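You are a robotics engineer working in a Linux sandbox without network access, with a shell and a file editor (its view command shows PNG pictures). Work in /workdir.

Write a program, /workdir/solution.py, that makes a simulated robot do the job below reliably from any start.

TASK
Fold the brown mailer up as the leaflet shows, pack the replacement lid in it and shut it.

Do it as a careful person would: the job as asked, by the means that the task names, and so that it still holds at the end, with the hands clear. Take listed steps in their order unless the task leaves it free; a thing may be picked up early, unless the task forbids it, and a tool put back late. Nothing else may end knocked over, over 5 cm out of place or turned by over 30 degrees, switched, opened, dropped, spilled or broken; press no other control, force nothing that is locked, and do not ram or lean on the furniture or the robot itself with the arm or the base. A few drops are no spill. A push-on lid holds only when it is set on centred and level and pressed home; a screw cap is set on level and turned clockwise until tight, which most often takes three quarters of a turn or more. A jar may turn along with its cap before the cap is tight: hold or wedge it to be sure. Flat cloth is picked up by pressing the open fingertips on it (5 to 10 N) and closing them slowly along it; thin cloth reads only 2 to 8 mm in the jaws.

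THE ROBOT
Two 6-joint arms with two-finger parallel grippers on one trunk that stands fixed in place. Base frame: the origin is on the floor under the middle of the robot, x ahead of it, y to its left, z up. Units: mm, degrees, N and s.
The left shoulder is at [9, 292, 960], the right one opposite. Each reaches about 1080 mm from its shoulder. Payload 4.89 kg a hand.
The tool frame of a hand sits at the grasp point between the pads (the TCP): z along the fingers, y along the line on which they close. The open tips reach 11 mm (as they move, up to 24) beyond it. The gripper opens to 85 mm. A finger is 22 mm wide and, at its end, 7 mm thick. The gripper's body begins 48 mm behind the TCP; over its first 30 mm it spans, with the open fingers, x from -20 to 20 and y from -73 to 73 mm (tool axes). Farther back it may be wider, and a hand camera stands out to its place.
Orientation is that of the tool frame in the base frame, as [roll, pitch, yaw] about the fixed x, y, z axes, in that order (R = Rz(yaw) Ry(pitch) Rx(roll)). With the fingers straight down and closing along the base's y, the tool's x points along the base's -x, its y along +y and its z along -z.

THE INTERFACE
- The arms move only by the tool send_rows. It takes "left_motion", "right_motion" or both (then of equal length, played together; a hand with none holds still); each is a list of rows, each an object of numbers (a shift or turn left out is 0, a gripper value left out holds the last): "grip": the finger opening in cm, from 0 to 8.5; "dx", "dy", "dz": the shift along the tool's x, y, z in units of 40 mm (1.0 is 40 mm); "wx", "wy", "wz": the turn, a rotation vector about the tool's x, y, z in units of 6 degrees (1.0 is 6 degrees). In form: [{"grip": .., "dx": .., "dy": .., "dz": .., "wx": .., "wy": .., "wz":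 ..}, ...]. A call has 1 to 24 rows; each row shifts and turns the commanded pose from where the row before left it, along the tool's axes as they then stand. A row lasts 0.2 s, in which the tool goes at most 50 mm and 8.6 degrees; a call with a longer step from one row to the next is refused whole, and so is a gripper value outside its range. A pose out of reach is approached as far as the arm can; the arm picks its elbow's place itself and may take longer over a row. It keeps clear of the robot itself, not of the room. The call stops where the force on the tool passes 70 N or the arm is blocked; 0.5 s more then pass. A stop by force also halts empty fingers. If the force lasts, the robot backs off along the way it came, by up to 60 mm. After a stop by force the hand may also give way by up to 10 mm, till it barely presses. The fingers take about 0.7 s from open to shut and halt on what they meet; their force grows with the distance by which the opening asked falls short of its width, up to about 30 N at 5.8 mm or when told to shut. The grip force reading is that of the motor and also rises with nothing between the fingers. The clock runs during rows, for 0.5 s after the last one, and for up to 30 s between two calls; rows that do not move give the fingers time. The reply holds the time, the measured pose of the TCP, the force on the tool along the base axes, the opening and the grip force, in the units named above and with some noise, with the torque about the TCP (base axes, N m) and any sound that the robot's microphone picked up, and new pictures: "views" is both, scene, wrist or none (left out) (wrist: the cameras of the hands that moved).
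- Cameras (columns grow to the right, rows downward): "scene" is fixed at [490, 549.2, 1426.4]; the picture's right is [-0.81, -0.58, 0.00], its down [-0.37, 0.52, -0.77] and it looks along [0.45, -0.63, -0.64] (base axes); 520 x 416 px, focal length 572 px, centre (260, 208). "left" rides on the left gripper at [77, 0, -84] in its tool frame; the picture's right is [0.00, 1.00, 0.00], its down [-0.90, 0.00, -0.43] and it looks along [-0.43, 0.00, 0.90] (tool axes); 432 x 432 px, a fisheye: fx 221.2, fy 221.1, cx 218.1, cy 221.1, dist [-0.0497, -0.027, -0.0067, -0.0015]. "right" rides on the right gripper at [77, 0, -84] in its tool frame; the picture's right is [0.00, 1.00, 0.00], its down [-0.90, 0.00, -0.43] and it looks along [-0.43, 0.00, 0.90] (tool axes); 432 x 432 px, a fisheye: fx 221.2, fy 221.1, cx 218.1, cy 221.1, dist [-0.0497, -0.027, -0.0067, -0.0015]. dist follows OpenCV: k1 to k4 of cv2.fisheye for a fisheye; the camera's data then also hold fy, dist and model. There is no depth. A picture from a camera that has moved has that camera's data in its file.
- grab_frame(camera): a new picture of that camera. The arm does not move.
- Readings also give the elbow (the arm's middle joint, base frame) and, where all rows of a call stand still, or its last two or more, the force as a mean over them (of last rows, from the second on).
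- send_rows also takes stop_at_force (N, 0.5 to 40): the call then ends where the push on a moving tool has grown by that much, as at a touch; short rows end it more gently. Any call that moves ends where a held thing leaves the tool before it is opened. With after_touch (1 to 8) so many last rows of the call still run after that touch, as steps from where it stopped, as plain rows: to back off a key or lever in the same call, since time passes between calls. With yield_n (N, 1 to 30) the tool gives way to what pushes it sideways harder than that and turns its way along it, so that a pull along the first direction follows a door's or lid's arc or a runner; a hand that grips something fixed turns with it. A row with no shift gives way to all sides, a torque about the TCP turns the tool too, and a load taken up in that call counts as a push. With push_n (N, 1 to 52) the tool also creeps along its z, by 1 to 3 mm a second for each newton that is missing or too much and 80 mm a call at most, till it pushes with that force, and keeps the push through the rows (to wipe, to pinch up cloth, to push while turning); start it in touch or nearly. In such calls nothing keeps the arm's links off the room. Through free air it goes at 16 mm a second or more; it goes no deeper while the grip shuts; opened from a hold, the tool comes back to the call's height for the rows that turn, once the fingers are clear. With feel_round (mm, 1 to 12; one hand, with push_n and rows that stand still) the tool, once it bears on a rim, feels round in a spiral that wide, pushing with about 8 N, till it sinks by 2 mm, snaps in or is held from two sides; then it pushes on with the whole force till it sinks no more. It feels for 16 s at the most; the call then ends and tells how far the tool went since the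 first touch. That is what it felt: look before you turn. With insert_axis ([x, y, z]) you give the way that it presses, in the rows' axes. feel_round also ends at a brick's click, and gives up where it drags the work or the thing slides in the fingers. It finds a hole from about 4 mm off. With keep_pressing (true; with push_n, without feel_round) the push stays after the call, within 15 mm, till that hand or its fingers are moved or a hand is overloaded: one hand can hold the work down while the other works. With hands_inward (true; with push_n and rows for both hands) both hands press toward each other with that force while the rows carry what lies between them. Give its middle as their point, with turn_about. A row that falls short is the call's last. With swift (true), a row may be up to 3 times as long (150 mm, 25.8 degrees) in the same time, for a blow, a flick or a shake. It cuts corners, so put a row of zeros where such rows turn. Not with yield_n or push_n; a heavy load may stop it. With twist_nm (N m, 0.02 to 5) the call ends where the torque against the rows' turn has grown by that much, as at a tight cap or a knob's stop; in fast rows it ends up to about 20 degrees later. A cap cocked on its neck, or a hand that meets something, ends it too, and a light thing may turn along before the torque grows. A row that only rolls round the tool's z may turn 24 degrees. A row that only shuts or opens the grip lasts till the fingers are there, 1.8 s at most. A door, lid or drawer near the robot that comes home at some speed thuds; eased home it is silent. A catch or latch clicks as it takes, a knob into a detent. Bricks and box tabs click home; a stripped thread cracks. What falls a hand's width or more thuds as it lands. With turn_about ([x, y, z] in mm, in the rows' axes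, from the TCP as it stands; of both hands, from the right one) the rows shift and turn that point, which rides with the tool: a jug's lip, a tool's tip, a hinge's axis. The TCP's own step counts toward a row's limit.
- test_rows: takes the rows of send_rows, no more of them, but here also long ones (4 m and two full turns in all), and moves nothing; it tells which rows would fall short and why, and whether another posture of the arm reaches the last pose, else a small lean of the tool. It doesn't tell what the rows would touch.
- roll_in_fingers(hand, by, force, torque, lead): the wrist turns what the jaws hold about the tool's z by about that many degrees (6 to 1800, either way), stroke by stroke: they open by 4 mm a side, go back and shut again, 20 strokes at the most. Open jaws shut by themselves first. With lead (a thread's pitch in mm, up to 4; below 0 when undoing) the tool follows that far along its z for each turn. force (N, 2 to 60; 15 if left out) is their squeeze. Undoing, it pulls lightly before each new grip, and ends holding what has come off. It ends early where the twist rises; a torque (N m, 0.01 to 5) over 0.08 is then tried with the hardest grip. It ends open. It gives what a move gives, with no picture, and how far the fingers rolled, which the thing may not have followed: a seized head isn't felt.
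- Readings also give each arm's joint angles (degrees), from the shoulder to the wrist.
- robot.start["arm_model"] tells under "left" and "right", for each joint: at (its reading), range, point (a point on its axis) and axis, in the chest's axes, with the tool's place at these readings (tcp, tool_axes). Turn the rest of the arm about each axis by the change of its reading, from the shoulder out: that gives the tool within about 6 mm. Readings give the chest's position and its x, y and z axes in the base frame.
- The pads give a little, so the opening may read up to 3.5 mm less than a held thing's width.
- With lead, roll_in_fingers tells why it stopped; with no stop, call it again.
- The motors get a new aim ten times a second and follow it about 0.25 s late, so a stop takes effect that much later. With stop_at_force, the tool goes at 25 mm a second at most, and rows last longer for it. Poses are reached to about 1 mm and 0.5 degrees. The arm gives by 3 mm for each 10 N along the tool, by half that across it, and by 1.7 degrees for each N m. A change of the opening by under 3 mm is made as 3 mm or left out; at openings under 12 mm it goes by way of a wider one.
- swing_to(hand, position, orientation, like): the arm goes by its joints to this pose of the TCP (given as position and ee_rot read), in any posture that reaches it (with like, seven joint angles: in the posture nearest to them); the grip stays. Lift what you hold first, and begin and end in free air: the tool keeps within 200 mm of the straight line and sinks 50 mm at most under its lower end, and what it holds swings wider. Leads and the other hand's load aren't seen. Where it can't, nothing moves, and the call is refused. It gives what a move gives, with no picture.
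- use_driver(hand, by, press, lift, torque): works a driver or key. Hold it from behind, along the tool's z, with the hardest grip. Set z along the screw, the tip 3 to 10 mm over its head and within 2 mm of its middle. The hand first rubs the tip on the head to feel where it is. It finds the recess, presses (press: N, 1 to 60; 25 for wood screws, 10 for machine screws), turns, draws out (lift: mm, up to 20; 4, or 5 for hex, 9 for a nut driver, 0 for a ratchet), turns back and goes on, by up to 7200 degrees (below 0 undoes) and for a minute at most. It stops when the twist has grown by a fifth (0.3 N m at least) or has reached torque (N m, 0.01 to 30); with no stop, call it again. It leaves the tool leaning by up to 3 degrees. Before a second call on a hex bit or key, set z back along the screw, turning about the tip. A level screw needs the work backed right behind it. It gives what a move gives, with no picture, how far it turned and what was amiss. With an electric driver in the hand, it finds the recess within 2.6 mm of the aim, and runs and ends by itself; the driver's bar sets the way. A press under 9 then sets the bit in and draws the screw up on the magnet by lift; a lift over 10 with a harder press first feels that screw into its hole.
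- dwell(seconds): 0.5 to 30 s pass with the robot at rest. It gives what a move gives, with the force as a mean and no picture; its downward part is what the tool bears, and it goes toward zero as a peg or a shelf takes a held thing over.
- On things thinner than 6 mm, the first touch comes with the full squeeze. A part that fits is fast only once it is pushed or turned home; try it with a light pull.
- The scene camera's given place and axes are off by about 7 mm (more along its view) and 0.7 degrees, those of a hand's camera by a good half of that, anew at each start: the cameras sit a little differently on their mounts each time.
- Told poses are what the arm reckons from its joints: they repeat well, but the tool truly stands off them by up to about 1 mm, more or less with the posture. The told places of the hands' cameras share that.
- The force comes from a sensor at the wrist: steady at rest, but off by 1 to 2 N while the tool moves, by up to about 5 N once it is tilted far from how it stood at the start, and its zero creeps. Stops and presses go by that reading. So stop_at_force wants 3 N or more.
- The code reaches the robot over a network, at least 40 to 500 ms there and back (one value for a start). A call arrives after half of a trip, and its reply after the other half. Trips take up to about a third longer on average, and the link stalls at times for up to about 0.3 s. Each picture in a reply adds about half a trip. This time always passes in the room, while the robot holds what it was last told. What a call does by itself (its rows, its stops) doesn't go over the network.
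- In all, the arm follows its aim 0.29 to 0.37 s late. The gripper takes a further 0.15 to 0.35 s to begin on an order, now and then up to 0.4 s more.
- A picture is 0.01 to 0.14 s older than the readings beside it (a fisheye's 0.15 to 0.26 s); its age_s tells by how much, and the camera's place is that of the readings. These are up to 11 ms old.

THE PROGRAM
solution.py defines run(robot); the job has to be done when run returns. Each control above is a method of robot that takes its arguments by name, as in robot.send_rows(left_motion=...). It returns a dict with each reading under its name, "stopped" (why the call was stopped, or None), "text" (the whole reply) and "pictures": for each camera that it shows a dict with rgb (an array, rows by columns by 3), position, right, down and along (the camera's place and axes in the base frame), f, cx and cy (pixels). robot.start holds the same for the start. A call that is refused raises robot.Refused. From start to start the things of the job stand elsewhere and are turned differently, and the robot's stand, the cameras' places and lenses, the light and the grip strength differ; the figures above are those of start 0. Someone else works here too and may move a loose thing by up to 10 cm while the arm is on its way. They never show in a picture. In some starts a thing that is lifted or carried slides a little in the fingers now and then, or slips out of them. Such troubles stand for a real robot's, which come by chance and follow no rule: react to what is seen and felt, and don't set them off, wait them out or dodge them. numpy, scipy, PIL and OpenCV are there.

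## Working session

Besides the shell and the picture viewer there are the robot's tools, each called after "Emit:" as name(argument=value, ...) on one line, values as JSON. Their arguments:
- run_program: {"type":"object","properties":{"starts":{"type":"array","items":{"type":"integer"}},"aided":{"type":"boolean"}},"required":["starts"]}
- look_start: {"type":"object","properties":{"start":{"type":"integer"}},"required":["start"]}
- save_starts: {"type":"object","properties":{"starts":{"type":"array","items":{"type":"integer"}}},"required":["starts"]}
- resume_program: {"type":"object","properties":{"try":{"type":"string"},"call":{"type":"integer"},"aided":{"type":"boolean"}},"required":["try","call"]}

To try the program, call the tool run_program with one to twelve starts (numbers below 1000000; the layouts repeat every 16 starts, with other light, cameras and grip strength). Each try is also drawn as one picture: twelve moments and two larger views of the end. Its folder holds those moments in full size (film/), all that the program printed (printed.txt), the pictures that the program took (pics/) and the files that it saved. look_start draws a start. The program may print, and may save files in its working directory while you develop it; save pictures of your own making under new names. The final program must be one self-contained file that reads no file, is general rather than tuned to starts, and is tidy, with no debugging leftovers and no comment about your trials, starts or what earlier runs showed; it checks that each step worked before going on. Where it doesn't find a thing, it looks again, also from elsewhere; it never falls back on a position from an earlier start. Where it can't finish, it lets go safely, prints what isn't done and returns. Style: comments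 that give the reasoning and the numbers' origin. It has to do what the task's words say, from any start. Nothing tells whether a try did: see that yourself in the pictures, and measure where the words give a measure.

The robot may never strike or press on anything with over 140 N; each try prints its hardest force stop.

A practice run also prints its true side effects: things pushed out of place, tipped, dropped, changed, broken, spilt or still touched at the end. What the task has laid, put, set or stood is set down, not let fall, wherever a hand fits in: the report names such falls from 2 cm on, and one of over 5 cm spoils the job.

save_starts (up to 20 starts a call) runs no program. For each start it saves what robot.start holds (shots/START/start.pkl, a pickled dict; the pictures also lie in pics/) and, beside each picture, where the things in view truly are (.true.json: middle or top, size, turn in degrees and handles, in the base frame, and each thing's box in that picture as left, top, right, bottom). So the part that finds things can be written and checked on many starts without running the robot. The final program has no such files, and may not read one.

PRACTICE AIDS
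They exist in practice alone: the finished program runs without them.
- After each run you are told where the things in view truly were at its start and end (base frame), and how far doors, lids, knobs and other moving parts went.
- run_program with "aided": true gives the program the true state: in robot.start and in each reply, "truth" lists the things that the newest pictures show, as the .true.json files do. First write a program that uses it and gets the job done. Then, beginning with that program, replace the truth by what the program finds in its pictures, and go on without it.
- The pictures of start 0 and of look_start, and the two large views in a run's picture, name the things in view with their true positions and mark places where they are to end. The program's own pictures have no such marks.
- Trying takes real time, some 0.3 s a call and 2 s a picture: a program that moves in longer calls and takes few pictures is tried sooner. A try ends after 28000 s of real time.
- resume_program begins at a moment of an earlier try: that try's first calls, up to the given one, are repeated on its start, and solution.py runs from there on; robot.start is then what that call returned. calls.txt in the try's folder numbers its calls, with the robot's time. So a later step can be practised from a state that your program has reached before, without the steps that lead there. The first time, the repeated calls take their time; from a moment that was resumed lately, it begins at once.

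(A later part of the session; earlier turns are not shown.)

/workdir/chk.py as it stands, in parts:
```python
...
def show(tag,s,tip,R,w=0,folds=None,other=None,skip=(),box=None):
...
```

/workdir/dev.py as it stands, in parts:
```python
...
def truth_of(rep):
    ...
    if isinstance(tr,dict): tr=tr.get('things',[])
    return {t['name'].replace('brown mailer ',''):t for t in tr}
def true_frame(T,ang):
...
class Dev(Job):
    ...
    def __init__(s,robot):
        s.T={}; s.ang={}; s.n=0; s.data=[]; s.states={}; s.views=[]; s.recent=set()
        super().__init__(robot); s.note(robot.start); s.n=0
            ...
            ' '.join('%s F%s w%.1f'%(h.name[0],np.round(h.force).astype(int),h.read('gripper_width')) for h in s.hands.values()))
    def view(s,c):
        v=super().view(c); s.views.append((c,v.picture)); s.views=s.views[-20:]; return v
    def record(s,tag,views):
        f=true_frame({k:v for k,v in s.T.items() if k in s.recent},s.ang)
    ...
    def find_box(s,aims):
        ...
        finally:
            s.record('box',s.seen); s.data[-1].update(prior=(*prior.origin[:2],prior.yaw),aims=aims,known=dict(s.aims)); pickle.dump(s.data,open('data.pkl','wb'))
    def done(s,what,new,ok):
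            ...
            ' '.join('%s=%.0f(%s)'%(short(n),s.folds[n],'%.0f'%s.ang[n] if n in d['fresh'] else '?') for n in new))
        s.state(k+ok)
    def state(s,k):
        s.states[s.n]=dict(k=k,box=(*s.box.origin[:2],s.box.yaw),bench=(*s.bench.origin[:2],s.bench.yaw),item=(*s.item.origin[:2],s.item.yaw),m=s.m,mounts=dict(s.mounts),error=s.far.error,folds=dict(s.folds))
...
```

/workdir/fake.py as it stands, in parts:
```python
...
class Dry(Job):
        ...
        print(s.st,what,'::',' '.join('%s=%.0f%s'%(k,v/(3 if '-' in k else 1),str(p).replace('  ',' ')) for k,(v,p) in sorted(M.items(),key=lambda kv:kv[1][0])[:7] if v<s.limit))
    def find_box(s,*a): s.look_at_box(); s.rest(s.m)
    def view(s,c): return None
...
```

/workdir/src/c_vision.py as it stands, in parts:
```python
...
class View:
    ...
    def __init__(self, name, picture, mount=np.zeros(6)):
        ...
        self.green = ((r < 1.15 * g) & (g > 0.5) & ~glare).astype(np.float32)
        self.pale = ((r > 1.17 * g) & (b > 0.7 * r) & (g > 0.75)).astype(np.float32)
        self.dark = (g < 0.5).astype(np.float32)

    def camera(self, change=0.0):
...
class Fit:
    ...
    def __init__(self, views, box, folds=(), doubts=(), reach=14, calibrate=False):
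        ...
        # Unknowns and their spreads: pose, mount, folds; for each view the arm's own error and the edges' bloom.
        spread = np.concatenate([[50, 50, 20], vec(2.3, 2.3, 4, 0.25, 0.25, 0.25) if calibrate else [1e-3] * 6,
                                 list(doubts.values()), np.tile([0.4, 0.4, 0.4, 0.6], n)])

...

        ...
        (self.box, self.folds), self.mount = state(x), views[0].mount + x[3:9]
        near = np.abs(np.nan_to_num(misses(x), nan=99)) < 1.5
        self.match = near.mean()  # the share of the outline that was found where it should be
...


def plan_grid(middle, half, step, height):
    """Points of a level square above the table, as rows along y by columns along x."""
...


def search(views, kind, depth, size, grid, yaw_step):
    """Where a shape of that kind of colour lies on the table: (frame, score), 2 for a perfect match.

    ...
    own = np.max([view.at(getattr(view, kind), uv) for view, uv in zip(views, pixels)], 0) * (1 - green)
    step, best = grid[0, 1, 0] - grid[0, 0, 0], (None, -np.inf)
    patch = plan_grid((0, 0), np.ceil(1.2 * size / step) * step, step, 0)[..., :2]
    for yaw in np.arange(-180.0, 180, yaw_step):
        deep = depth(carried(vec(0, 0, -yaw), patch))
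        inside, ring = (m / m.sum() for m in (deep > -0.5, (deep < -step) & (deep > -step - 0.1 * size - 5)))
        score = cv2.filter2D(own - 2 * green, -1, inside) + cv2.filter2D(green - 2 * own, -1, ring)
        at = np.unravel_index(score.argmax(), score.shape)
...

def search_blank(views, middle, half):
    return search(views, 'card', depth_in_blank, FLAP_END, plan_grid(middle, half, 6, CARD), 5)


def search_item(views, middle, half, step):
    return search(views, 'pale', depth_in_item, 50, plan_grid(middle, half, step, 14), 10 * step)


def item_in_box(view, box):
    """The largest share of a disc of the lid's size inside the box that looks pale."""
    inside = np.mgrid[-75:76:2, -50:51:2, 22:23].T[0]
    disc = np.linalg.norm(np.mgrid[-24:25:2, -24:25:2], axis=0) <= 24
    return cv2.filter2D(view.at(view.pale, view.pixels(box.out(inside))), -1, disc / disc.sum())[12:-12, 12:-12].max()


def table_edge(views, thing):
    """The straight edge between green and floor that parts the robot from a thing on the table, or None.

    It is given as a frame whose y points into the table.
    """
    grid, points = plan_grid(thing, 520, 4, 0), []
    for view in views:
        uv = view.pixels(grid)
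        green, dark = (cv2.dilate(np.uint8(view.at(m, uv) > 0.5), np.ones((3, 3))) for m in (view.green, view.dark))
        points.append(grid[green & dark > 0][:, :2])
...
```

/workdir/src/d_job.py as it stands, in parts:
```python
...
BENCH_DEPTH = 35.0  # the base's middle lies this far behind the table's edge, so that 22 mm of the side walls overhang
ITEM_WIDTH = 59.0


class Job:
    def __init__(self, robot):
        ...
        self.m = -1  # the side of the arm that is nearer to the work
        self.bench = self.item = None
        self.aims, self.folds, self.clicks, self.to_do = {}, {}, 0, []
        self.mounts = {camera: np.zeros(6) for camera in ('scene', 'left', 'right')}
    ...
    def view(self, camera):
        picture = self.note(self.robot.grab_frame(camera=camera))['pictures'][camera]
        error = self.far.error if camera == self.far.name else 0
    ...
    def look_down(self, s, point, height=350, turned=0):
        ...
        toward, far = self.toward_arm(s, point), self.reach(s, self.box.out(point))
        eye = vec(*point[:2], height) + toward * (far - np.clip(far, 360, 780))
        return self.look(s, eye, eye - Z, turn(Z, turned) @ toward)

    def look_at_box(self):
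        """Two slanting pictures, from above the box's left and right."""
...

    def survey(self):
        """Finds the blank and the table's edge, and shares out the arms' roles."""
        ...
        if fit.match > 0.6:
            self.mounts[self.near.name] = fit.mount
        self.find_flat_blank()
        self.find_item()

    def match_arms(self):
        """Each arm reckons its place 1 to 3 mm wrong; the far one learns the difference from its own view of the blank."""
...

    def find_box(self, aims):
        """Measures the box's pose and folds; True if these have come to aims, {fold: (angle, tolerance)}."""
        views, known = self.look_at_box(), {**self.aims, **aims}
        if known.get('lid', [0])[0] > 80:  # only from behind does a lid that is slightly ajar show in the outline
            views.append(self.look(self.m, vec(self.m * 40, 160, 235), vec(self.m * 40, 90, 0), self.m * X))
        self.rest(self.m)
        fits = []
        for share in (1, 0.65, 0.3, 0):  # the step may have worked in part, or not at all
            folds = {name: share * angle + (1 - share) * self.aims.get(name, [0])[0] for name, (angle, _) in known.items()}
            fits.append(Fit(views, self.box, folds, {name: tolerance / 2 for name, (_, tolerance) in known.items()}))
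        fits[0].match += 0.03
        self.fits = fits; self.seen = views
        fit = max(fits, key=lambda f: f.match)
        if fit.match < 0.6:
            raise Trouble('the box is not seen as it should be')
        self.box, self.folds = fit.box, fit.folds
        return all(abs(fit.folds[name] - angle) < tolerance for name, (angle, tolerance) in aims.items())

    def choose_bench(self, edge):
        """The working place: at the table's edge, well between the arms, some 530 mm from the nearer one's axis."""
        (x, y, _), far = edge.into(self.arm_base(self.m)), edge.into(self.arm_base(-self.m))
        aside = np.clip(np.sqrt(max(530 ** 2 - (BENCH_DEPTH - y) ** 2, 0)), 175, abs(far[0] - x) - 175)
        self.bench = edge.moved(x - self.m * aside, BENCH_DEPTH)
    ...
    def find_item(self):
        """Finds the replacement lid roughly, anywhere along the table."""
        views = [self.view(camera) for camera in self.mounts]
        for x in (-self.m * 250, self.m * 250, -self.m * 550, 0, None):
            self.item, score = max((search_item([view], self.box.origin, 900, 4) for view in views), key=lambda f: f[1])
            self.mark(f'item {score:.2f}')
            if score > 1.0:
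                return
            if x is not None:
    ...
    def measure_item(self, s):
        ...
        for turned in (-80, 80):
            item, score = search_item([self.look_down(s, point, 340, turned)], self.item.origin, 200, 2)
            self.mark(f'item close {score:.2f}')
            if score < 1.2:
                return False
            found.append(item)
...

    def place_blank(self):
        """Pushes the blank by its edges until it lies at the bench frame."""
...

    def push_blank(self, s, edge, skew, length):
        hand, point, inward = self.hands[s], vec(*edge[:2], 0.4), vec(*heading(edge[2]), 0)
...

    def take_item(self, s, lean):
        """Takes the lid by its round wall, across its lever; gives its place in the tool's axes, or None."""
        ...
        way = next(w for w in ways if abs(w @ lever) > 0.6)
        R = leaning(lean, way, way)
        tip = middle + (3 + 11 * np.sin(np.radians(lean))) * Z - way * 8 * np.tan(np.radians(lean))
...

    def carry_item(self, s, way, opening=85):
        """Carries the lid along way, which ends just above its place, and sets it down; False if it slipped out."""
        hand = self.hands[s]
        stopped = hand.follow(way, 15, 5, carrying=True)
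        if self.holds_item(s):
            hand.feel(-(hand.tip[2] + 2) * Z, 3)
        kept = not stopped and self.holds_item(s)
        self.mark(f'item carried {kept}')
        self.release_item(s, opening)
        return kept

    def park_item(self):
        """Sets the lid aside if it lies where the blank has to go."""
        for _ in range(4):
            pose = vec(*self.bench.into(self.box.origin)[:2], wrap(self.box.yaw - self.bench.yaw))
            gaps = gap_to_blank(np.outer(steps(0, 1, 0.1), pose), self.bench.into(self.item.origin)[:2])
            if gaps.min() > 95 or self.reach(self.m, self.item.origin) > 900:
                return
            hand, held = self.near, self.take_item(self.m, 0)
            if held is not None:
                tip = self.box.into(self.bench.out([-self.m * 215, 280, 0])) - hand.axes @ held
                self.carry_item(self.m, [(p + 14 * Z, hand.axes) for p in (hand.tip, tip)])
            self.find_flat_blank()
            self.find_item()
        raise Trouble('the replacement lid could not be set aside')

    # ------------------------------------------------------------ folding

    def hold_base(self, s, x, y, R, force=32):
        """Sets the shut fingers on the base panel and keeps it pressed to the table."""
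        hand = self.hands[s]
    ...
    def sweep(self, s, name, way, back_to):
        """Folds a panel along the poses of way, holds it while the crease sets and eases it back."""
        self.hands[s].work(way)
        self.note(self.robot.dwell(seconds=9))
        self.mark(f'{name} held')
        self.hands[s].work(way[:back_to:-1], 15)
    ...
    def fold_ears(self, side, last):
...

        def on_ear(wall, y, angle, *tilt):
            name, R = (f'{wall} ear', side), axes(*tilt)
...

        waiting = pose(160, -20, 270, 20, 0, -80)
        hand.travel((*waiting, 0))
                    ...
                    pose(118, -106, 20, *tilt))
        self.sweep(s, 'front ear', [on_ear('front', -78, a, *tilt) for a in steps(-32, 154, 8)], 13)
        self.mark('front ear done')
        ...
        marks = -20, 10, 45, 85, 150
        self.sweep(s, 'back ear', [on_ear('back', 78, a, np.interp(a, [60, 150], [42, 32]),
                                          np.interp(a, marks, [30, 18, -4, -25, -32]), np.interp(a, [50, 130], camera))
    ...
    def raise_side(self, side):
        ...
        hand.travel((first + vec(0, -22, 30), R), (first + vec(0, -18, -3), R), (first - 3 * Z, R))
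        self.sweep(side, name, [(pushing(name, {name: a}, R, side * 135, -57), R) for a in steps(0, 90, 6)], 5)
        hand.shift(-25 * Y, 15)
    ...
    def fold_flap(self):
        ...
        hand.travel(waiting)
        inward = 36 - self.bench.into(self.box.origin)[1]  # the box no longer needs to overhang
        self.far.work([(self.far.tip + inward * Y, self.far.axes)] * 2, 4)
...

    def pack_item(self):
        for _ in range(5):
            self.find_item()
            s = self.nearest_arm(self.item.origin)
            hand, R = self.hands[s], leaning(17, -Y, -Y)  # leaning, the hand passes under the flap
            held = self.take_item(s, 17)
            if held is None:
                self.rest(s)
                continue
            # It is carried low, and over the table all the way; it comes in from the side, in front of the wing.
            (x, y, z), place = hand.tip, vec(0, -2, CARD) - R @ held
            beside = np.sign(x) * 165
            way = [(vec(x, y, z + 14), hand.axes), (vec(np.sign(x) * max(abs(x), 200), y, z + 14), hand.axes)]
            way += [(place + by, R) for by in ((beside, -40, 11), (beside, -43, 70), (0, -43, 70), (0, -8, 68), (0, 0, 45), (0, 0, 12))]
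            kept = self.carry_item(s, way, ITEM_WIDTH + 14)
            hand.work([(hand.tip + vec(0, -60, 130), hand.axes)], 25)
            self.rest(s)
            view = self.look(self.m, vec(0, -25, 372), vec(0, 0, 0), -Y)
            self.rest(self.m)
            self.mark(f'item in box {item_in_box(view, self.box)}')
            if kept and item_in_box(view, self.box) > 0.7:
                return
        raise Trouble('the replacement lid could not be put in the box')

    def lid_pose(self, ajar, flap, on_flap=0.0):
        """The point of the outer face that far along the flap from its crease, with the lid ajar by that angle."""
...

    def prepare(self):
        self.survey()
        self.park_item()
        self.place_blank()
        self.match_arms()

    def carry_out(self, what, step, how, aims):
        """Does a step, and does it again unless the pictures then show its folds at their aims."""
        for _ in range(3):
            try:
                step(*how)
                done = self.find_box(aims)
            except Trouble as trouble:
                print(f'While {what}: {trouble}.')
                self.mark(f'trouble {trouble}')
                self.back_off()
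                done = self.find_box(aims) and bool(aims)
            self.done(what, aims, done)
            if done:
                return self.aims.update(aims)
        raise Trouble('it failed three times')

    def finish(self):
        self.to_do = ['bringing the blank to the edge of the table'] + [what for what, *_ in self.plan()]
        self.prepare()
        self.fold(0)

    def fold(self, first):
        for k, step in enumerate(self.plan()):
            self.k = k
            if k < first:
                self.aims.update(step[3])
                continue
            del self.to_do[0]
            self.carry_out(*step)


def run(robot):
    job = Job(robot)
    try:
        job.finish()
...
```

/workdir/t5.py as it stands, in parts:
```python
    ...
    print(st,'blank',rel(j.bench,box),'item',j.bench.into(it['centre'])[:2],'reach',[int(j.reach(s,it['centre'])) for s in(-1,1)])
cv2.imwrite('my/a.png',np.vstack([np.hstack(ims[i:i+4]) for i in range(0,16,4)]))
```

```bash
cd /workdir && cp -r src my/src_065 && cat > edit1.py <<'EOF'
import re
def sub(path,old,new,n=1):
    s=open(path).read(); assert s.count(old)>=1,(path,old); assert n==0 or s.count(old)==n,(s.count(old),old); open(path,'w').write(s.replace(old,new))
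def between(path,a,b,new):
    s=open(path).read(); i=s.index(a); k=s.index(b,i); open(path,'w').write(s[:i]+new+s[k:])
V,J='src/c_vision.py','src/d_job.py'
EOF
cat > e.py <<'EOF'
from edit1 import *
sub(V,'''        self.pale = ((r > 1.17 * g) & (b > 0.7 * r) & (g > 0.75)).astype(np.float32)
''','''        pale = ((r > 1.17 * g) & (b > 0.7 * r) & (g > 0.75)).astype(np.float32)
        self.pale = cv2.morphologyEx(pale, cv2.MORPH_OPEN, np.ones((3, 3)))  # without the seam where card meets green
''')
sub(V,'vec(2.3, 2.3, 4, 0.25, 0.25, 0.25)','vec(2.5, 2.5, 6, 0.25, 0.25, 0.25)')
between(V,"        near = np.abs(np.nan","def plan_grid",'''        # The share of the outline that was found where it should be.
        self.match = np.mean(np.abs(np.nan_to_num(misses(x), nan=99)) < 1.5)
        self.debug = found, x  # DEV


def search_box(views, box, folds):
    """The pose within 130 mm and 40 degrees of box that has card 8 mm inside the outline and none 8 mm outside."""
    poses, score = np.mgrid[-130:131:10, -130:131:10, -40:41:5].reshape(3, -1).T, 0
    for view in views:
        rim, beside = silhouette(view, box, folds)
        rim = folded(rim, folds)
        for sign in (1, -1):
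            points = np.tile((rim - 2 * sign * (beside - rim))[::2], (len(poses), 1, 1))
            points[..., :2] = carried(poses[:, None], points)
            score += sign * view.at(view.card, view.pixels(box.out(points))).mean(1)
    return box.moved(*poses[score.argmax()])


''')
between(V,"def search(views","    step, best =",'''def on_plan(views, grid, mask):
    """The most that any view's mask(view) shows at the grid's points."""
    return np.max([view.at(mask(view), view.pixels(grid)) for view in views], 0)


def search(own, ground, depth, size, grid, yaw_step):
    """Where a shape lies on a plan of its own colour and the ground's: (frame, score), 2 for a perfect match.

    depth(xy) tells how far points lie inside the shape.  What hides it counts neither for it nor against it.
    """
    own = own * (1 - ground)
''')
sub(V,"cv2.filter2D(own - 2 * green, -1, inside) + cv2.filter2D(green - 2 * own, -1, ring)","cv2.filter2D(own - 2 * ground, -1, inside) + cv2.filter2D(ground - 2 * own, -1, ring)")
between(V,"def search_blank","def item_in_box",'''def search_blank(views, middle, half):
    grid = plan_grid(middle, half, 6, CARD)
    card, ground = on_plan(views, grid, lambda v: v.card), on_plan(views, grid, lambda v: v.green)
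    return search(card, ground, depth_in_blank, FLAP_END, grid, 5)


def search_item(view, middle, half, step):
    grid = plan_grid(middle, half, step, 14)
    pale, ground = on_plan([view], grid, lambda v: v.pale), on_plan([view], grid, lambda v: v.green + v.card * (1 - v.pale))
    return search(pale, ground, depth_in_item, 50, grid, 10 * step)


def clutter_map(views, box, bench):
    """A function that tells how far bench points lie from what stands at the back of the table, such as the leaflet."""
    step, half = 6, 900
    grid = plan_grid((0, 0), half, step, -TABLE)
    taken = on_plan(views, bench.out(grid), lambda v: 1 - v.green - v.dark) - on_plan(views, bench.out(grid), lambda v: v.green)
    taken = (taken > 0.5) & (grid[..., 1] > FLAP_END + 50) & (depth_in_blank(box.into(bench.out(grid))[..., :2]) < -8)
    taken = cv2.morphologyEx(np.uint8(taken), cv2.MORPH_OPEN, np.ones((3, 3)))
    gap = step * cv2.distanceTransform(1 - taken, cv2.DIST_L2, 5)
    return lambda xy: gap[tuple(np.clip(np.rint((xy.T[::-1] + half) / step), 0, len(gap) - 1).astype(int))].T


''')
sub(J,"        self.bench = self.item = None\n","        self.bench = self.item = self.gap_to_clutter = None\n")
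sub(J,"self.aims, self.folds, self.clicks, self.to_do = {}, {}, 0, []","self.aims, self.folds, self.views, self.clicks, self.to_do = {}, {}, [], 0, []")
sub(J,"np.clip(far, 360, 780))","np.clip(far, 360, 900 - 0.38 * height))")
sub(J,'''            self.mounts[self.near.name] = fit.mount
        self.find_flat_blank()
        self.find_item()
''','''            self.mounts[self.near.name] = fit.mount
        self.find_flat_blank()
        views = [View(view.name, view.picture, self.mounts[view.name]) for view in views]
        self.gap_to_clutter = clutter_map(views, self.box, self.bench)
''')
between(J,"    def find_box(self","    def choose_bench",'''    def find_box(self, aims):
        """Measures the box's pose and folds; True if these have come to aims, {fold: (angle, tolerance)}."""
        known = {**self.aims, **aims}
        doubts = {name: tolerance / 2 for name, (_, tolerance) in known.items()}
        # The step may have worked in part, or not at all.
        guesses = [{name: share * angle + (1 - share) * self.aims.get(name, [0])[0] for name, (angle, _) in known.items()}
                   for share in ((1, 0.65, 0.3, 0) if aims else (1,))]
        for enough in (0.75, 0.7, 0.6):
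            self.views = self.look_at_box(from_behind=known.get('lid', [0])[0] > 80)
            fits = [Fit(self.views, self.box, folds, doubts) for folds in guesses]
            self.fits = fits  # DEV
            fit = max(fits, key=lambda f: f.match + 0.03 * (f is fits[0]))
            if fit.match > enough:
                self.box, self.folds = fit.box, fit.folds
                self.rest(self.m)
                return all(abs(fit.folds[name] - angle) < tolerance for name, (angle, tolerance) in aims.items())
            self.mark(f'trouble lost {fit.match:.2f}')
            fits = [Fit(self.views, search_box(self.views, self.box, folds), folds, doubts) for folds in guesses[::3]]
            self.box = max(fits + [fit], key=lambda f: f.match).box
        raise Trouble('the box is not seen as it should be')

''')
between(J,"    def look_at_box","    def survey",'''    def look_at_box(self, from_behind):
        """Slanting pictures from above the box's left and right; only from behind does a lid that is just ajar show."""
        views = [self.look(self.m, vec(x * self.m, 0, 372), vec(0, 10, 60), -Y) for x in (-130, 170)]
        if from_behind:
            views.append(self.look(self.m, vec(self.m * 40, 160, 235), vec(self.m * 40, 90, 0), self.m * X))
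        return views

''')
sub(J,"search_item([view], self.box.origin, 900, 4)","search_item(view, self.box.origin, 900, 4)")
sub(J,"search_item([self.look_down(s, point, 340, turned)], self.item.origin, 200, 2)","search_item(self.look_down(s, point, 340, turned), self.item.origin, 200, 2)")
between(J,"    def place_blank","    def push_blank",'''    def box_on_bench(self):
        return vec(*self.bench.into(self.box.origin)[:2], wrap(self.box.yaw - self.bench.yaw))

    def place_blank(self):
        """Pushes the blank by its edges until it lies at the bench frame."""
        bases = {s: self.bench.into(self.arm_base(s))[:2] for s in self.hands}
        item, slack, useless = self.bench.into(self.item.origin)[:2], 1.0, np.zeros(len(PUSHES), bool)
        for _ in range(22):
            pose = self.box_on_bench()
            self.mark(f'push from {pose}')
            if abs(pose[0]) < 14 and abs(pose[1]) + 2.4 * abs(pose[2]) < 5.5:
                return
            # The blank keeps its distance from other things, or at least comes no nearer to them.
            item_room = min(65.0, gap_to_blank(pose, item) - 3)
            clutter_room = min(25.0, self.gap_to_clutter(carried(pose, RIM)).min())

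            def fingers(start):
                return carried(start, PUSH_POINTS), carried(chained(start, PUSH_STEPS[:, 1]), PUSH_POINTS)

            def reaches(s, start):
                far = np.linalg.norm(np.array(fingers(start)) - bases[s], axis=-1)
                return (far.min(0) > 340) & (far.max(0) < 900)

            def allowed(start):
                poses, (first, last) = chained(start, PUSH_STEPS), fingers(start)
                fine = self.gap_to_clutter(carried(poses[..., None, :], RIM)).min(-1) >= clutter_room
                fine &= carried(poses, MIDDLE)[..., 1] > 60 - BENCH_DEPTH  # well short of tipping off the table
                fine &= gap_to_blank(poses, item) > item_room
                # A fingertip that works below the table top must not meet the table's edge.
                on_or_off = (first[:, 1] > 15 - BENCH_DEPTH) | (np.maximum(first, last)[:, 1] < -30 - BENCH_DEPTH)
                free = (np.linalg.norm(first - item, axis=-1) > 80) & (self.gap_to_clutter(first) > 50)
                return fine.all(-1) & on_or_off & free & ~useless & (reaches(1, start) | reaches(-1, start))

            i = plan_push(pose, allowed)
            if i is None:
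                break
            (edge, skew, length), before = PUSHES[i], self.box
            if reaches(self.m, pose)[i]:
                self.push_blank(self.m, edge, skew, length + slack)
            else:
                self.rest(self.m)
                self.push_blank(-self.m, edge, skew, length + slack)
                self.rest(-self.m)
            self.box = self.box.moved(*PUSH_STEPS[i, 1])
            self.find_flat_blank()
            gone = (before.into(self.box.out([*edge[:2], 0]))[:2] - edge[:2]) @ heading(edge[2])
            if length < 10:  # what a short push fell short by is added to the next
                slack = np.clip(slack + 0.6 * (length - gone), 0, 5)
            else:  # an edge at which a push came to nothing is left alone until another has moved the blank
                useless = (useless | (PUSH_POINTS == edge[:2]).all(1)) & (gone < 0.3 * length)
        raise Trouble('the blank could not be slid to the edge of the table')

''')
between(J,"    def take_item","        R = leaning(lean, way, way)",'''    def take_item(self, s, lean, ahead):
        """Takes the lid by its round wall, across its lever, with the hand leant about toward ahead.

        Gives the lid's place in the tool's axes, or None.
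        """
        hand, middle = self.hands[s], self.box.into(self.item.origin)
        lever = turn(Z, self.item.yaw - self.box.yaw) @ X
        ways = [turn(Z, self.m * a) @ ahead for a in (0, -15, 15, -30, 30, 45)]  # the lever blocks 74 degrees of them
        way = next(w for w in ways if abs(w @ lever) > 0.6)
''')
between(J,"    def carry_item","    # ------------------------------------------------------------ folding",'''    def carry_item(self, s, way, opening=85):
        """Carries the lid along way, which ends just above its place, and sets it down, unless it slips out."""
        hand = self.hands[s]
        stopped = hand.follow(way, 15, 5, carrying=True)
        if self.holds_item(s):
            hand.feel(-(hand.tip[2] + 2) * Z, 3)
        self.mark(f'item carried {stopped} {self.holds_item(s)}')
        self.release_item(s, opening)

    def item_in_the_way(self):
        return gap_to_blank(np.zeros(3), self.bench.into(self.item.origin)[:2]) < 100

    def park_item(self):
        """Sets the lid aside if it lies where the blank has to go; True if it had to."""
        hand = self.near
        for tries in range(5):
            self.find_item()
            measured = self.item_in_the_way() and self.measure_item(self.m)
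            if not self.item_in_the_way():
                return tries > 0
            held = self.take_item(self.m, 0, self.toward_arm(self.m, self.box.into(self.item.origin))) if measured else None
            if held is not None:
                pose, item = self.box_on_bench(), self.bench.into(self.item.origin)
                side = -np.sign(pose[0]) if abs(pose[0]) > 50 else np.sign(item[0])  # away from where the blank comes
                tip = self.box.into(self.bench.out([side * 215, 280, 0])) - hand.axes @ held
                self.carry_item(self.m, [(p + 14 * Z, hand.axes) for p in (hand.tip, tip)])
            self.find_flat_blank()
        raise Trouble('the replacement lid could not be set aside')

''')
sub(J,'''        self.hands[s].work(way)
        self.note(self.robot.dwell(seconds=9))
        self.mark(f'{name} held')''','''        if self.hands[s].follow(way, stop_at_force=9):  # a crease alone resists with 3 N at most
            raise Trouble(f'the {name} jammed')
        self.note(self.robot.dwell(seconds=9))
        self.mark(f'{name} held')''')
sub(J,"self.sweep(side, name, [","self.sweep(side, 'side wall', [")
between(J,"        def on_ear(","        waiting = pose(160",'''        def on_ear(wall, angle, *tilt):
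            """The push starts low and far out: higher up it would tilt the wall in, and dig the ear into the side panel."""
            name, R = (f'{wall} ear', side), axes(*tilt)
            x, y = np.interp(angle, [45, 90], [131, 127]), np.interp(angle, [45, 90], [71, 78])
            folds = {wall: np.interp(angle, [90, 150], [89, 81]), name: angle}  # past 90 degrees it leans the wall out
            return pushing(name, folds, R, side * x, y if wall == 'back' else -y), R

''')
sub(J,"on_ear('front', -78, a,","on_ear('front', a,")
sub(J,"on_ear('back', 78, a,","on_ear('back', a,")
between(J,"    def pack_item","    def lid_pose",'''    def pack_item(self):
        R = leaning(17, -Y, -Y)  # leaning, the hand passes under the flap
        for _ in range(6):
            if max(item_in_box(view, self.box) for view in self.views) > 0.7:
                return
            self.find_item()
            s, side = self.nearest_arm(self.item.origin), np.sign(self.box.into(self.item.origin)[0])
            # An arm that reaches across the box lifts its wrist over the flap by leaning outward or not at all.
            hand, ahead = self.hands[s], turn(Z, 30 * side * (side != s)) @ -Y
            held = self.take_item(s, 17, ahead) if self.measure_item(s) else None
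            if held is not None:
                # It is carried low, and over the table all the way; it comes in from the side, in front of the wing.
                (x, y, z), place = hand.tip, vec(0, -2, CARD) - R @ held
                rise, passing = (14, R) if side == s else (23, leaning(0, Y, -Y))
                way = [(vec(x, y, z + rise), hand.axes), (vec(side * max(abs(x), 200), y, z + rise), passing),
                       (vec(side * 170, -40, z + rise), passing)]
                way += [(place + by, R) for by in ((side * 165, -43, 76), (0, -43, 76), (0, -8, 74), (0, 0, 45), (0, 0, 14))]
                self.carry_item(s, way, ITEM_WIDTH + 14)
                hand.work([(hand.tip + vec(0, -60, 130), hand.axes)], 25)
            self.rest(s)
            self.find_box({})
            self.mark(f'item in box {[item_in_box(view, self.box) for view in self.views]}')
        raise Trouble('the replacement lid could not be put in the box')

''')
between(J,"    def prepare","def run(robot)",'''    def prepare(self):
        """Brings the blank to the bench, and the replacement lid out of its way."""
        self.park_item()
        self.place_blank()
        if self.park_item():
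            self.place_blank()

    def reseat_box(self):
        """Puts a box that has strayed back on the bench: the flat blank by pushes, later on by its front wall."""
        depth = SHUTTING_DEPTH * (self.aims.get('flap', [0])[0] > 30)
        for _ in range(3):
            x, y, yaw = self.box_on_bench() - [0, depth, 0]
            if abs(x) < 35 and abs(y) + 2.4 * abs(yaw) < (40 if ('outer', -self.m) in self.aims else 18):
                return
            self.mark(f'trouble strayed {x:.0f} {y:.0f} {yaw:.0f}')
            if max(self.folds.get('back', 0), self.folds.get('flap', 0)) < 10:
                self.prepare()
            elif 'front' in self.aims and not self.packed():
                hand, R = self.near, leaning(0, Y, self.m * X)
                tip = on_panel('front', self.folds, self.m * 30, FRONT_Y - 24)
                hand.travel((tip + 150 * Z, R, 40), (tip + 50 * Z, R))
                if not hand.feel(-50 * Z, 4):
                    hand.work([(tip, R, 0)] * 2)
                    self.box = self.bench.moved(0, depth)
                    hand.work([(tip, R)] * 2, 5, 2)
                hand.work([(hand.tip, R, 40), (hand.tip + 150 * Z, R)], 20)
            else:
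                return
            self.find_box({})

    def carry_out(self, what, step, how, aims):
        """Does a step, and does it again unless the pictures then show its folds at their aims."""
        for _ in range(3):
            try:
                self.reseat_box()
                step(*how)
                done = self.find_box(aims)
            except Trouble as trouble:
                print(f'While {what}: {trouble}.')
                self.mark(f'trouble {trouble}')
                self.back_off()
                # Ears and the packing do not show in the box's outline, so they are done again in any case.
                done = self.find_box(aims) and step not in (self.fold_ears, self.pack_item)
            self.done(what, aims, done)  # DEV
            if done:
                return self.aims.update(aims)
        raise Trouble('it failed three times')

    def finish(self):
        self.to_do = ['bringing the blank to the edge of the table'] + [what for what, *_ in self.plan()]
        self.survey()
        self.prepare()
        self.match_arms()
        for step in self.plan():
            del self.to_do[0]
            self.carry_out(*step)


''')
sub(J,'''    def pack_item(self):
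''','''    def packed(self):
        return max(item_in_box(view, self.box) for view in self.views) > 0.7

    def pack_item(self):
''')
sub(J,"            if max(item_in_box(view, self.box) for view in self.views) > 0.7:\n","            if self.packed():\n")
sub(J,"inward = 36 - self.bench.into(self.box.origin)[1]  # the box no longer needs to overhang","inward = SHUTTING_DEPTH - self.box_on_bench()[1]")
sub(J,"ITEM_WIDTH = 59.0\n","SHUTTING_DEPTH = 36.0  # for packing and shutting the box is slid this much further in, wholly onto the table\nITEM_WIDTH = 59.0\n")
D='dev.py'
sub(D,"s.record('box',s.seen)","s.record('box',s.views)")
sub(D,"s.states={}; s.views=[]; s.recent=set()","s.states={}; s.recent=set(); s.k=0")
between(D,"    def view(s,c):","    def record","")
sub(D,"        s.state(k+ok)\n","        s.k+=bool(ok); s.state(s.k)\n    def fold(s,first):\n        s.k=first\n        for st in s.plan()[:first]: s.aims.update(st[3])\n        if not s.views: s.views=[s.view('scene')]\n        for st in s.plan()[first:]: s.carry_out(*st)\n")
EOF
python3 e.py && sed -i 's/s.look_at_box(); s.rest/s.look_at_box(False); s.rest/' fake.py && cat > t6.py <<'EOF'
from vis import *
for run,names,st in (('065_start24',('009','014','019'),8),('065_start30',('008','015','020'),14)):
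    vs=[pic(run,n+'_left') for n in names]; m=truth(st)['brown mailer']; box=Frame(*m['centre'][:2],m['yaw']); bench=Frame(559,327,-45)
    t=time.time(); g=clutter_map(vs,box,bench); print(time.time()-t)
    P=np.stack(np.broadcast_arrays(np.arange(-640,720,2.)[None],np.arange(760,-120,-2.)[:,None]),-1)
    im=np.uint8(np.clip(g(P),0,255))[...,None].repeat(3,2); im[im[...,0]==0]=(255,0,0)
    for p in bench.into(box.out(np.c_[RIM,0*RIM[:,0]])): cv2.circle(im,(int((p[0]+640)/2),int((760-p[1])/2)),2,(0,0,255),-1)
    cv2.imwrite('my/a%d.png'%st,im)
cv2.imwrite('my/a.png',np.hstack([cv2.imread('my/a%d.png'%s) for s in(8,14)]))
T=truth(14)['replacement lid']; f,sc=search_item(pic('065_start30','035_left'),np.array(T['centre']),200,2); print(rel(Frame(*T['centre'][:2],T['yaw']).moved(7),f),sc)
for st in range(16):
    S=pickle.load(open(f'shots/{st}/start.pkl','rb')); T=truth(st).get('replacement lid',dict(centre=(840,288),yaw=-167)); o=[]
    for n,p in S['pictures'].items():
        f,sc=search_item(View(n,p),(600,200),900,4); o.append('%s %.2f %d'%(n[0],sc,np.linalg.norm(f.origin[:2]-T['centre'][:2])))
    print(st,' | '.join(o))
EOF
python3 t6.py
```

```text
0.15787339210510254
0.1231236457824707
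[-2.6  0.7 13. ] 1.2098261
0 s 0.87 65 | r 1.59 10 | l 1.30 14
1 s 0.79 295 | r 1.74 12 | l 1.58 4
2 s 1.24 37 | r 1.79 9 | l 1.38 12
3 s 1.16 19 | r 1.61 6 | l 0.73 306
4 s 0.94 203 | r 0.57 1004 | l 0.64 215
5 s 0.63 18 | r 1.67 19 | l 1.13 7
6 s 1.42 20 | r 1.69 8 | l 1.20 19
7 s 1.49 19 | r 0.72 431 | l 1.05 372
8 s 1.35 14 | r 1.72 21 | l 1.06 29
9 s 1.22 1 | r 0.57 1088 | l 0.99 459
10 s 1.40 21 | r 1.72 14 | l 1.06 10
11 s 1.30 9 | r 1.28 14 | l 1.25 2
12 s 1.03 23 | r 1.58 5 | l 1.44 7
13 s 1.42 6 | r 0.53 1060 | l 1.33 21
14 s 1.56 3 | r 0.69 579 | l 1.00 17
15 s 1.51 5 | r 0.63 229 | l 0.95 242
```

View /workdir/my/a.png

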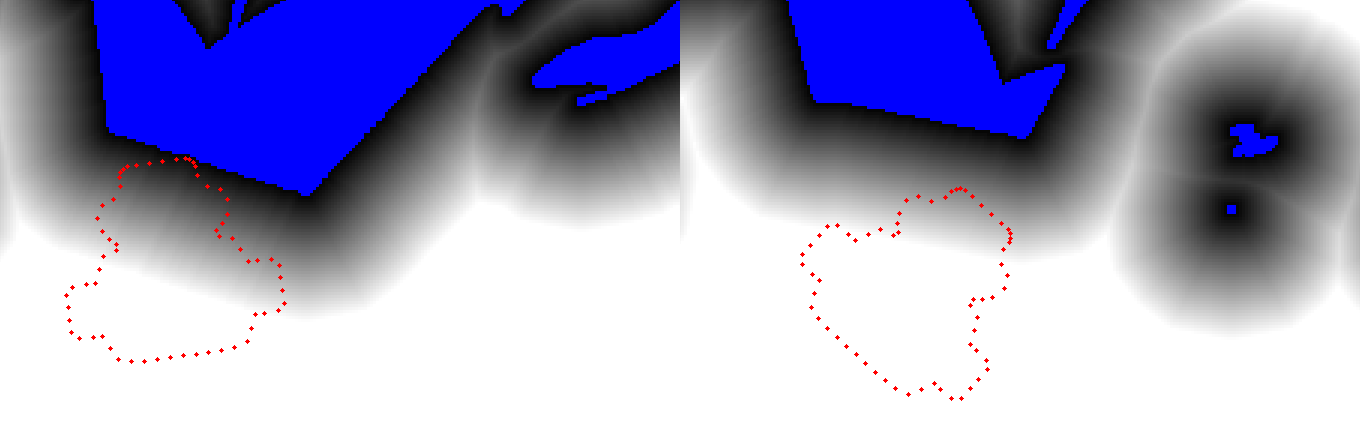

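```bash
cd /workdir && cat > t6.py <<'EOF'
from vis import *
ims=[]
def crop(v,f,tag):
    uv=v.pixels(f.origin+14*Z); r=40; o=[]
    for im in (v.rgb[...,::-1].astype(np.uint8),masks(v)):
        c=cv2.getRectSubPix(np.ascontiguousarray(im),(2*r,2*r),tuple(map(float,uv))); o.append(cv2.resize(c,None,fx=2,fy=2,interpolation=0))
    cv2.putText(o[1],tag,(2,12),0,.4,(255,255,255)); ims.append(np.vstack(o))
    R,G,B=v.rgb.transpose(2,0,1)+1; tb=(G > 1.1 * R) & (G > 1.04 * B) & (G > 70); g=G/np.median(G[tb]); u,w=np.int32(uv); m=v.pale[w-12:w+12,u-12:u+12]>0
    print(tag,np.percentile(g[w-12:w+12,u-12:u+12][m],[10,50,90]).round(2).tolist() if m.any() else None)
v=pic('065_start30','035_left'); f,sc=search_item(v,np.array([593,388]),200,2); crop(v,f,'close %.2f'%sc)
for st,n in ((7,'left'),(9,'left'),(15,'left'),(4,'scene'),(0,'scene'),(1,'scene'),(5,'scene'),(12,'scene'),(14,'left'),(10,'left'),(8,'left'),(3,'scene'),(9,'scene'),(2,'scene'),(11,'right')):
    S=pickle.load(open(f'shots/{st}/start.pkl','rb')); v=View(n,S['pictures'][n]); f,sc=search_item(v,(600,200),900,4); crop(v,f,'%d%s %.2f'%(st,n[0],sc))
cv2.imwrite('my/a.png',np.vstack([np.hstack(ims[:8]),np.hstack(ims[8:])]))
EOF
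python3 t6.py
```

```text
close 1.21 [2.01, 2.02, 2.03]
7l 1.05 [1.38, 1.5, 1.51]
9l 0.99 [1.42, 1.47, 1.49]
15l 0.95 [1.16, 1.26, 1.27]
4s 0.94 [0.9, 0.97, 1.04]
0s 0.87 [0.9, 1.11, 1.5]
1s 0.79 [0.97, 1.05, 1.48]
5s 0.63 [0.89, 1.36, 2.4]
12s 1.03 [1.04, 2.09, 2.14]
14l 1.00 [1.2, 1.33, 1.33]
10l 1.06 [1.02, 1.3, 1.31]
8l 1.06 [0.94, 1.52, 1.62]
3s 1.16 [1.1, 2.05, 2.35]
9s 1.22 [0.96, 2.24, 2.46]
2s 1.24 [0.94, 2.14, 2.35]
11r 1.28 [0.92, 1.02, 1.02]
```

View /workdir/my/a.png

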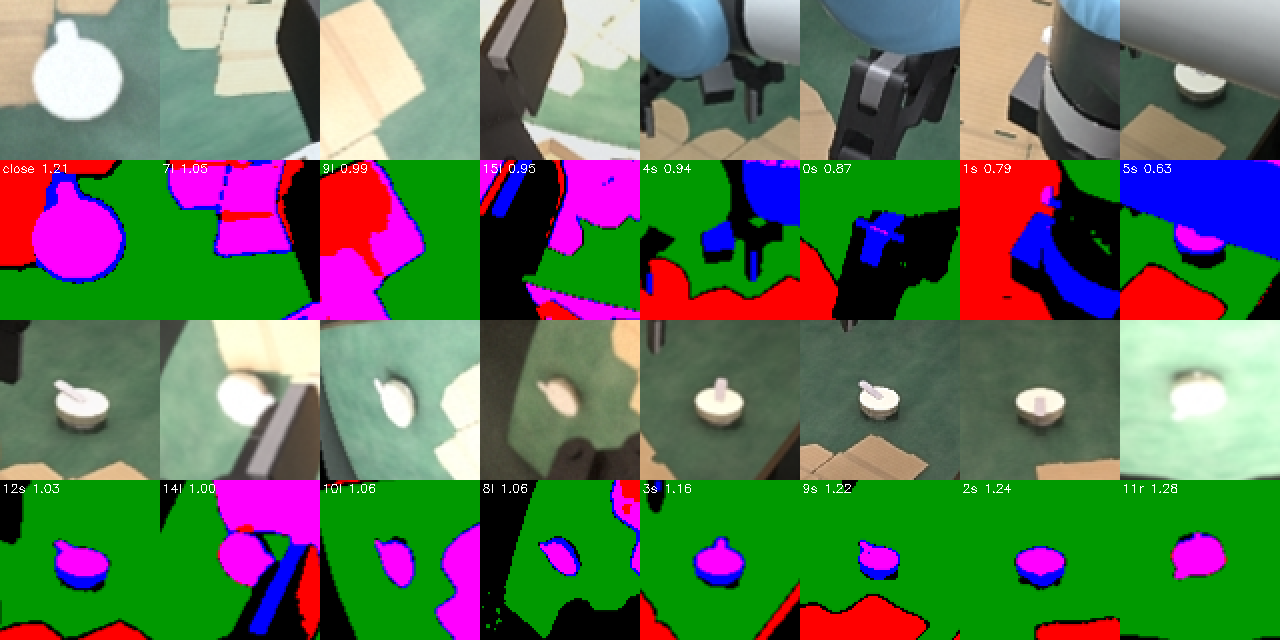

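```bash
cd /workdir && cat > e.py <<'EOF'
from edit1 import *
sub(V,"        inside, ring = (m / m.sum() for m in (deep > -0.5, (deep < -step) & (deep > -step - 0.1 * size - 5)))\n",
"        # The ring round the shape counts less next to it, where height and bloom widen the shape.\n        inside, ring = (m / m.sum() for m in (deep > -0.5, np.clip(-deep - 1, 0, 12) * (deep > -0.08 * size - 14)))\n")
sub(V,"np.ceil(1.2 * size / step)","np.ceil(1.3 * size / step)")
EOF
python3 e.py; cat > t6.py <<'EOF'
from vis import *
T=truth(14)['replacement lid']; f,sc=search_item(pic('065_start30','035_left'),np.array(T['centre']),200,2); print(rel(Frame(*T['centre'][:2],T['yaw']).moved(7),f),sc)
for st in range(16):
    S=pickle.load(open(f'shots/{st}/start.pkl','rb')); T=truth(st).get('replacement lid',dict(centre=(840,288),yaw=-167)); o=[]
    for n,p in S['pictures'].items():
        f,sc=search_item(View(n,p),(600,200),900,4); o.append('%s %.2f %d'%(n[0],sc,np.linalg.norm(f.origin[:2]-T['centre'][:2])))
    m=truth(st)['brown mailer']; f,sc=search_blank([View(*n) for n in S['pictures'].items()],(500,0),1100)
    print(st,' | '.join(o),'blank %.2f'%sc,rel(Frame(*m['centre'][:2],m['yaw']),f))
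ims=[]
for run in ('064_start2','064_start4','065_start25','065_start29','065_start31'):
    for d in pickle.load(open(f'runs/{run}/data.pkl','rb')):
        if d['known'].get('wing' and ('wing',-1)) and not d['aims'].get('lid',[0])[0]>20 and d['box']:
            o=[]
            for n,p in d['views']:
                v=View(n,p,d['mounts'][n]); box=Frame(*d['box']); g=np.mgrid[-84:85:2,-50:51:2,22:23].T[0]; c=v.at(v.rgb,v.pixels(box.out(g)))
                o.append('%.2f'%item_in_box(v,box)); ims.append(cv2.resize(np.uint8(c[::-1,:,::-1]),None,fx=2,fy=2))
            print(run,list(d['aims']),o)
ims+=[ims[0]*0]*(-len(ims)%8)
cv2.imwrite('my/a.png',np.vstack([np.hstack(ims[i:i+8]) for i in range(0,len(ims),8)]))
EOF
python3 t6.py
```

```text
[-4.5  1.3 13. ] 1.7957329
0 s 0.94 65 | r 1.75 10 | l 1.51 14 blank 1.84 [-1.9  5.5  0. ]
1 s 0.91 299 | r 1.84 12 | l 1.77 4 blank 1.43 [-3.  -3.3 -1. ]
2 s 1.38 33 | r 1.87 9 | l 1.63 12 blank 1.42 [5.5 3.3 2. ]
3 s 1.42 28 | r 1.79 3 | l 0.67 306 blank 1.46 [-3.7  2.5  2. ]
4 s 1.02 198 | r 0.61 1004 | l 0.68 188 blank 1.63 [-10.6  -1.   -1. ]
5 s 0.78 507 | r 1.75 19 | l 1.15 7 blank 1.33 [1.7 3.7 1. ]
6 s 1.68 16 | r 1.84 8 | l 1.45 7 blank 1.36 [ 1.  1. -3.]
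7 s 1.62 14 | r 0.78 431 | l 1.01 392 blank 1.75 [-11.7  -7.4  -3. ]
8 s 1.57 12 | r 1.81 21 | l 1.31 25 blank 1.66 [4. 3. 2.]
9 s 1.47 1 | r 0.60 1088 | l 0.94 462 blank 1.64 [-1.6  1.1  0. ]
10 s 1.61 19 | r 1.83 14 | l 1.31 28 blank 1.59 [-0.8 13.4 -3. ]
11 s 1.53 9 | r 1.46 11 | l 1.46 2 blank 1.74 [-4.9  8.1 -2. ]
12 s 1.33 7 | r 1.72 1 | l 1.66 11 blank 1.47 [3.2 0.1 0. ]
13 s 1.67 6 | r 0.58 1060 | l 1.57 12 blank 1.76 [-3.9 -7.  -2. ]
14 s 1.66 3 | r 0.75 585 | l 1.05 489 blank 1.47 [-8.1 -1.6  2. ]
15 s 1.59 1 | r 0.64 335 | l 0.96 242 blank 1.40 [-0.7 -0.7 -2. ]
064_start2 ['lid', 'flap'] ['0.00', '0.00']
064_start2 [] ['1.00', '1.00']
065_start25 ['lid', 'flap'] ['0.00', '0.00']
065_start25 [] ['0.66', '0.94']
065_start29 ['lid', 'flap'] ['0.00', '0.00']
065_start29 [] ['0.60', '0.48']
065_start31 ['lid', 'flap'] ['0.00', '0.00']
065_start31 [] ['1.00', '1.00']
```

View /workdir/my/a.png

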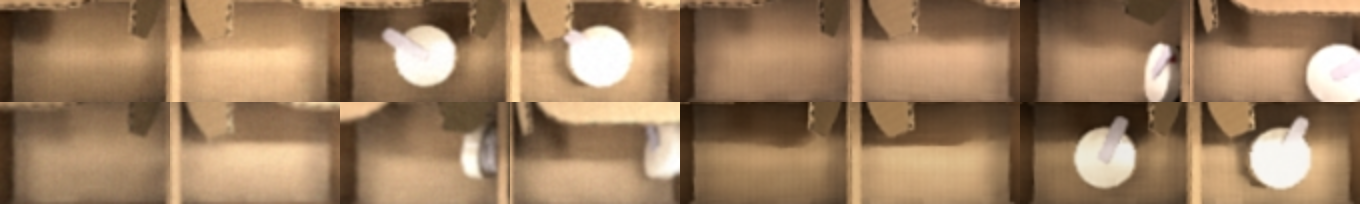

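```bash
cd /workdir && cat > e.py <<'EOF'
from edit1 import *
between(V,"def item_in_box","def table_edge",'''def item_in_box(view, box):
    """The largest share of a disc of the lid's size inside the box that is whiter than the card there."""
    uv = view.pixels(box.out(np.mgrid[-84:85:2, -50:51:2, 22:23].T[0]))
    white = view.at(view.rgb[..., 2] / (view.rgb[..., 0] + 1), uv)
    white = view.at(view.pale, uv) * (white > np.median(white) + 0.12)
    disc = np.linalg.norm(np.mgrid[-24:25:2, -24:25:2], axis=0) <= 24
    return cv2.filter2D(white, -1, disc / disc.sum())[12:-12, 12:-12].max()


''')
sub(V,"    gap = step * cv2.distanceTransform(1 - taken, cv2.DIST_L2, 5)\n","    gap = step * (cv2.distanceTransform(1 - taken, cv2.DIST_L2, 5) - cv2.distanceTransform(taken, cv2.DIST_L2, 5))\n")
sub(J,"            if score > 1.0:\n","            if score > 1.2:\n")
sub(J,"            if score < 1.2:\n","            if score < 1.3:\n")
sub(J,"return max(item_in_box(view, self.box) for view in self.views) > 0.7","return min(item_in_box(view, self.box) for view in self.views) > 0.5")
EOF
python3 e.py; sed -i '/^for st in range(16)/,/^ims=\[\]/{/^ims=/!d}' t6.py; python3 t6.py; cat > t1.py <<'EOF'
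from vis import *
import fake
L=pickle.load(open('my/benches.pkl','rb'))
rng=np.random.default_rng(int(sys.argv[1]))
class P(Job):
    def rest(s,h): pass
    def push_blank(s,h,edge,skew,length):
        st=slide(edge,skew+rng.normal(0,4),max(length-1.5+rng.normal(0,.7),.01)); s.true=s.true.moved(*st); s.seq.append('%s%d'%('LxR'[h+1],length))
        s.gap=min(s.gap,gap_to_blank(vec(*s.true.origin[:2],s.true.yaw),s.item0.origin[:2])); s.deep=min(s.deep,s.gap_to_clutter(s.bench.into(s.true.out(np.c_[RIM,0*RIM[:,0]]))[:,:2]).min())
    def find_flat_blank(s): s.box=s.true.moved(*rng.normal(0,[.5,.5,.15]))
for st in range(16):
    j=P(fake.Fake(st)); T=truth(st); m=T['brown mailer']; j.true=j.box=Frame(*m['centre'][:2],m['yaw']); j.choose_bench(Frame(*L[st]).moved(0,-35))
    vs=[View(*n) for n in j.robot.start['pictures'].items()]
    for v in vs:
        v.dark=np.maximum(v.dark,1-np.maximum(v.card,v.green))
        if v.name!='scene' and st not in(3,): v.dark=1-v.green
    j.gap_to_clutter=clutter_map(vs,j.box,j.bench)
    it=T.get('replacement lid',dict(centre=(840,288),yaw=-167)); j.item0=Frame(*it['centre'][:2],it['yaw']).moved(7); j.item=j.item0.moved(*rng.normal(0,8,2))
    pose=j.box_on_bench(); park=j.item_in_the_way()
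    if park: j.item=j.item0=j.bench.moved(215,280)
    j.seq=[]; j.gap=999; j.deep=999; d0=j.gap_to_clutter(carried(pose,RIM)).min(); t=time.time()
    try: j.place_blank(); r='ok'
    except Trouble: r='FAIL %s'%rel(j.bench,j.true)
    print(st,pose,'park' if park else '',r,' '.join(j.seq),'gap %d clutter %d/%d'%(j.gap,j.deep,d0),'%.0fs'%(time.time()-t))
EOF
python3 t1.py 1
```

```text
[-4.5  1.3 13. ] 1.7957329
064_start2 ['lid', 'flap'] ['0.00', '0.00']
064_start2 [] ['1.00', '1.00']
065_start25 ['lid', 'flap'] ['0.00', '0.00']
065_start25 [] ['0.66', '1.00']
065_start29 ['lid', 'flap'] ['0.00', '0.00']
065_start29 [] ['0.59', '0.69']
065_start31 ['lid', 'flap'] ['0.00', '0.00']
065_start31 [] ['1.00', '1.00']
0 [366.9 157.5  39.4]  ok R161 R161 L126 L14 gap 160 clutter 177/143 2s
1 [358.2 110.7  16.4]  ok R161 R161 L51 L51 L14 gap 224 clutter 91/69 3s
2 [139.8  73.8   8.5]  ok L126 L51 L19 gap 228 clutter 207/158 2s
3 [-133.9  151.7   52.6] park ok L126 L161 L126 gap 96 clutter 74/103 2s
4 [-152.5  160.1   -9. ]  ok L161 L71 L36 gap 78 clutter 174/30 2s
5 [-202.    61.6   -6.1] park ok L126 L96 L7 gap 114 clutter 177/124 2s
6 [259.5 183.4 -92.1]  ok R96 R161 L161 L161 L71 gap 134 clutter 181/132 3s
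7 [-243.2  169.8   42.8] park ok L161 L161 L51 L126 L19 gap 123 clutter 198/108 3s
8 [-293.2  157.2    8.2]  FAIL [-160.1  -17.6   -3.2] L36 L161 L19 L14 R5 R6 L11 R6 L5 L6 L5 L6 L5 L5 L6 L14 L5 L5 L51 L10 R4 L15 gap 16 clutter 16/8 12s
9 [-235.6   91.   -10.1] park ok L161 L96 L26 L19 gap 121 clutter 250/162 2s
10 [336.4  95.1  23.1]  ok R126 L126 L161 L14 gap 135 clutter 228/150 2s
11 [293.7 124.4  26.8]  ok R126 L161 L71 L10 gap 251 clutter 157/70 2s
12 [217.3 100.  -20.3]  ok L71 R126 L161 L7 L37 gap 76 clutter 181/170 3s
13 [-194.9  163.5  -22.8] park ok L161 L161 L26 gap 112 clutter 187/74 2s
14 [-204.7  137.2  -42.4]  ok L161 L126 L36 gap 92 clutter 165/130 2s
15 [252.2 131.1 -42.9]  ok R161 L161 L51 L71 L14 gap 94 clutter 209/98 3s
```

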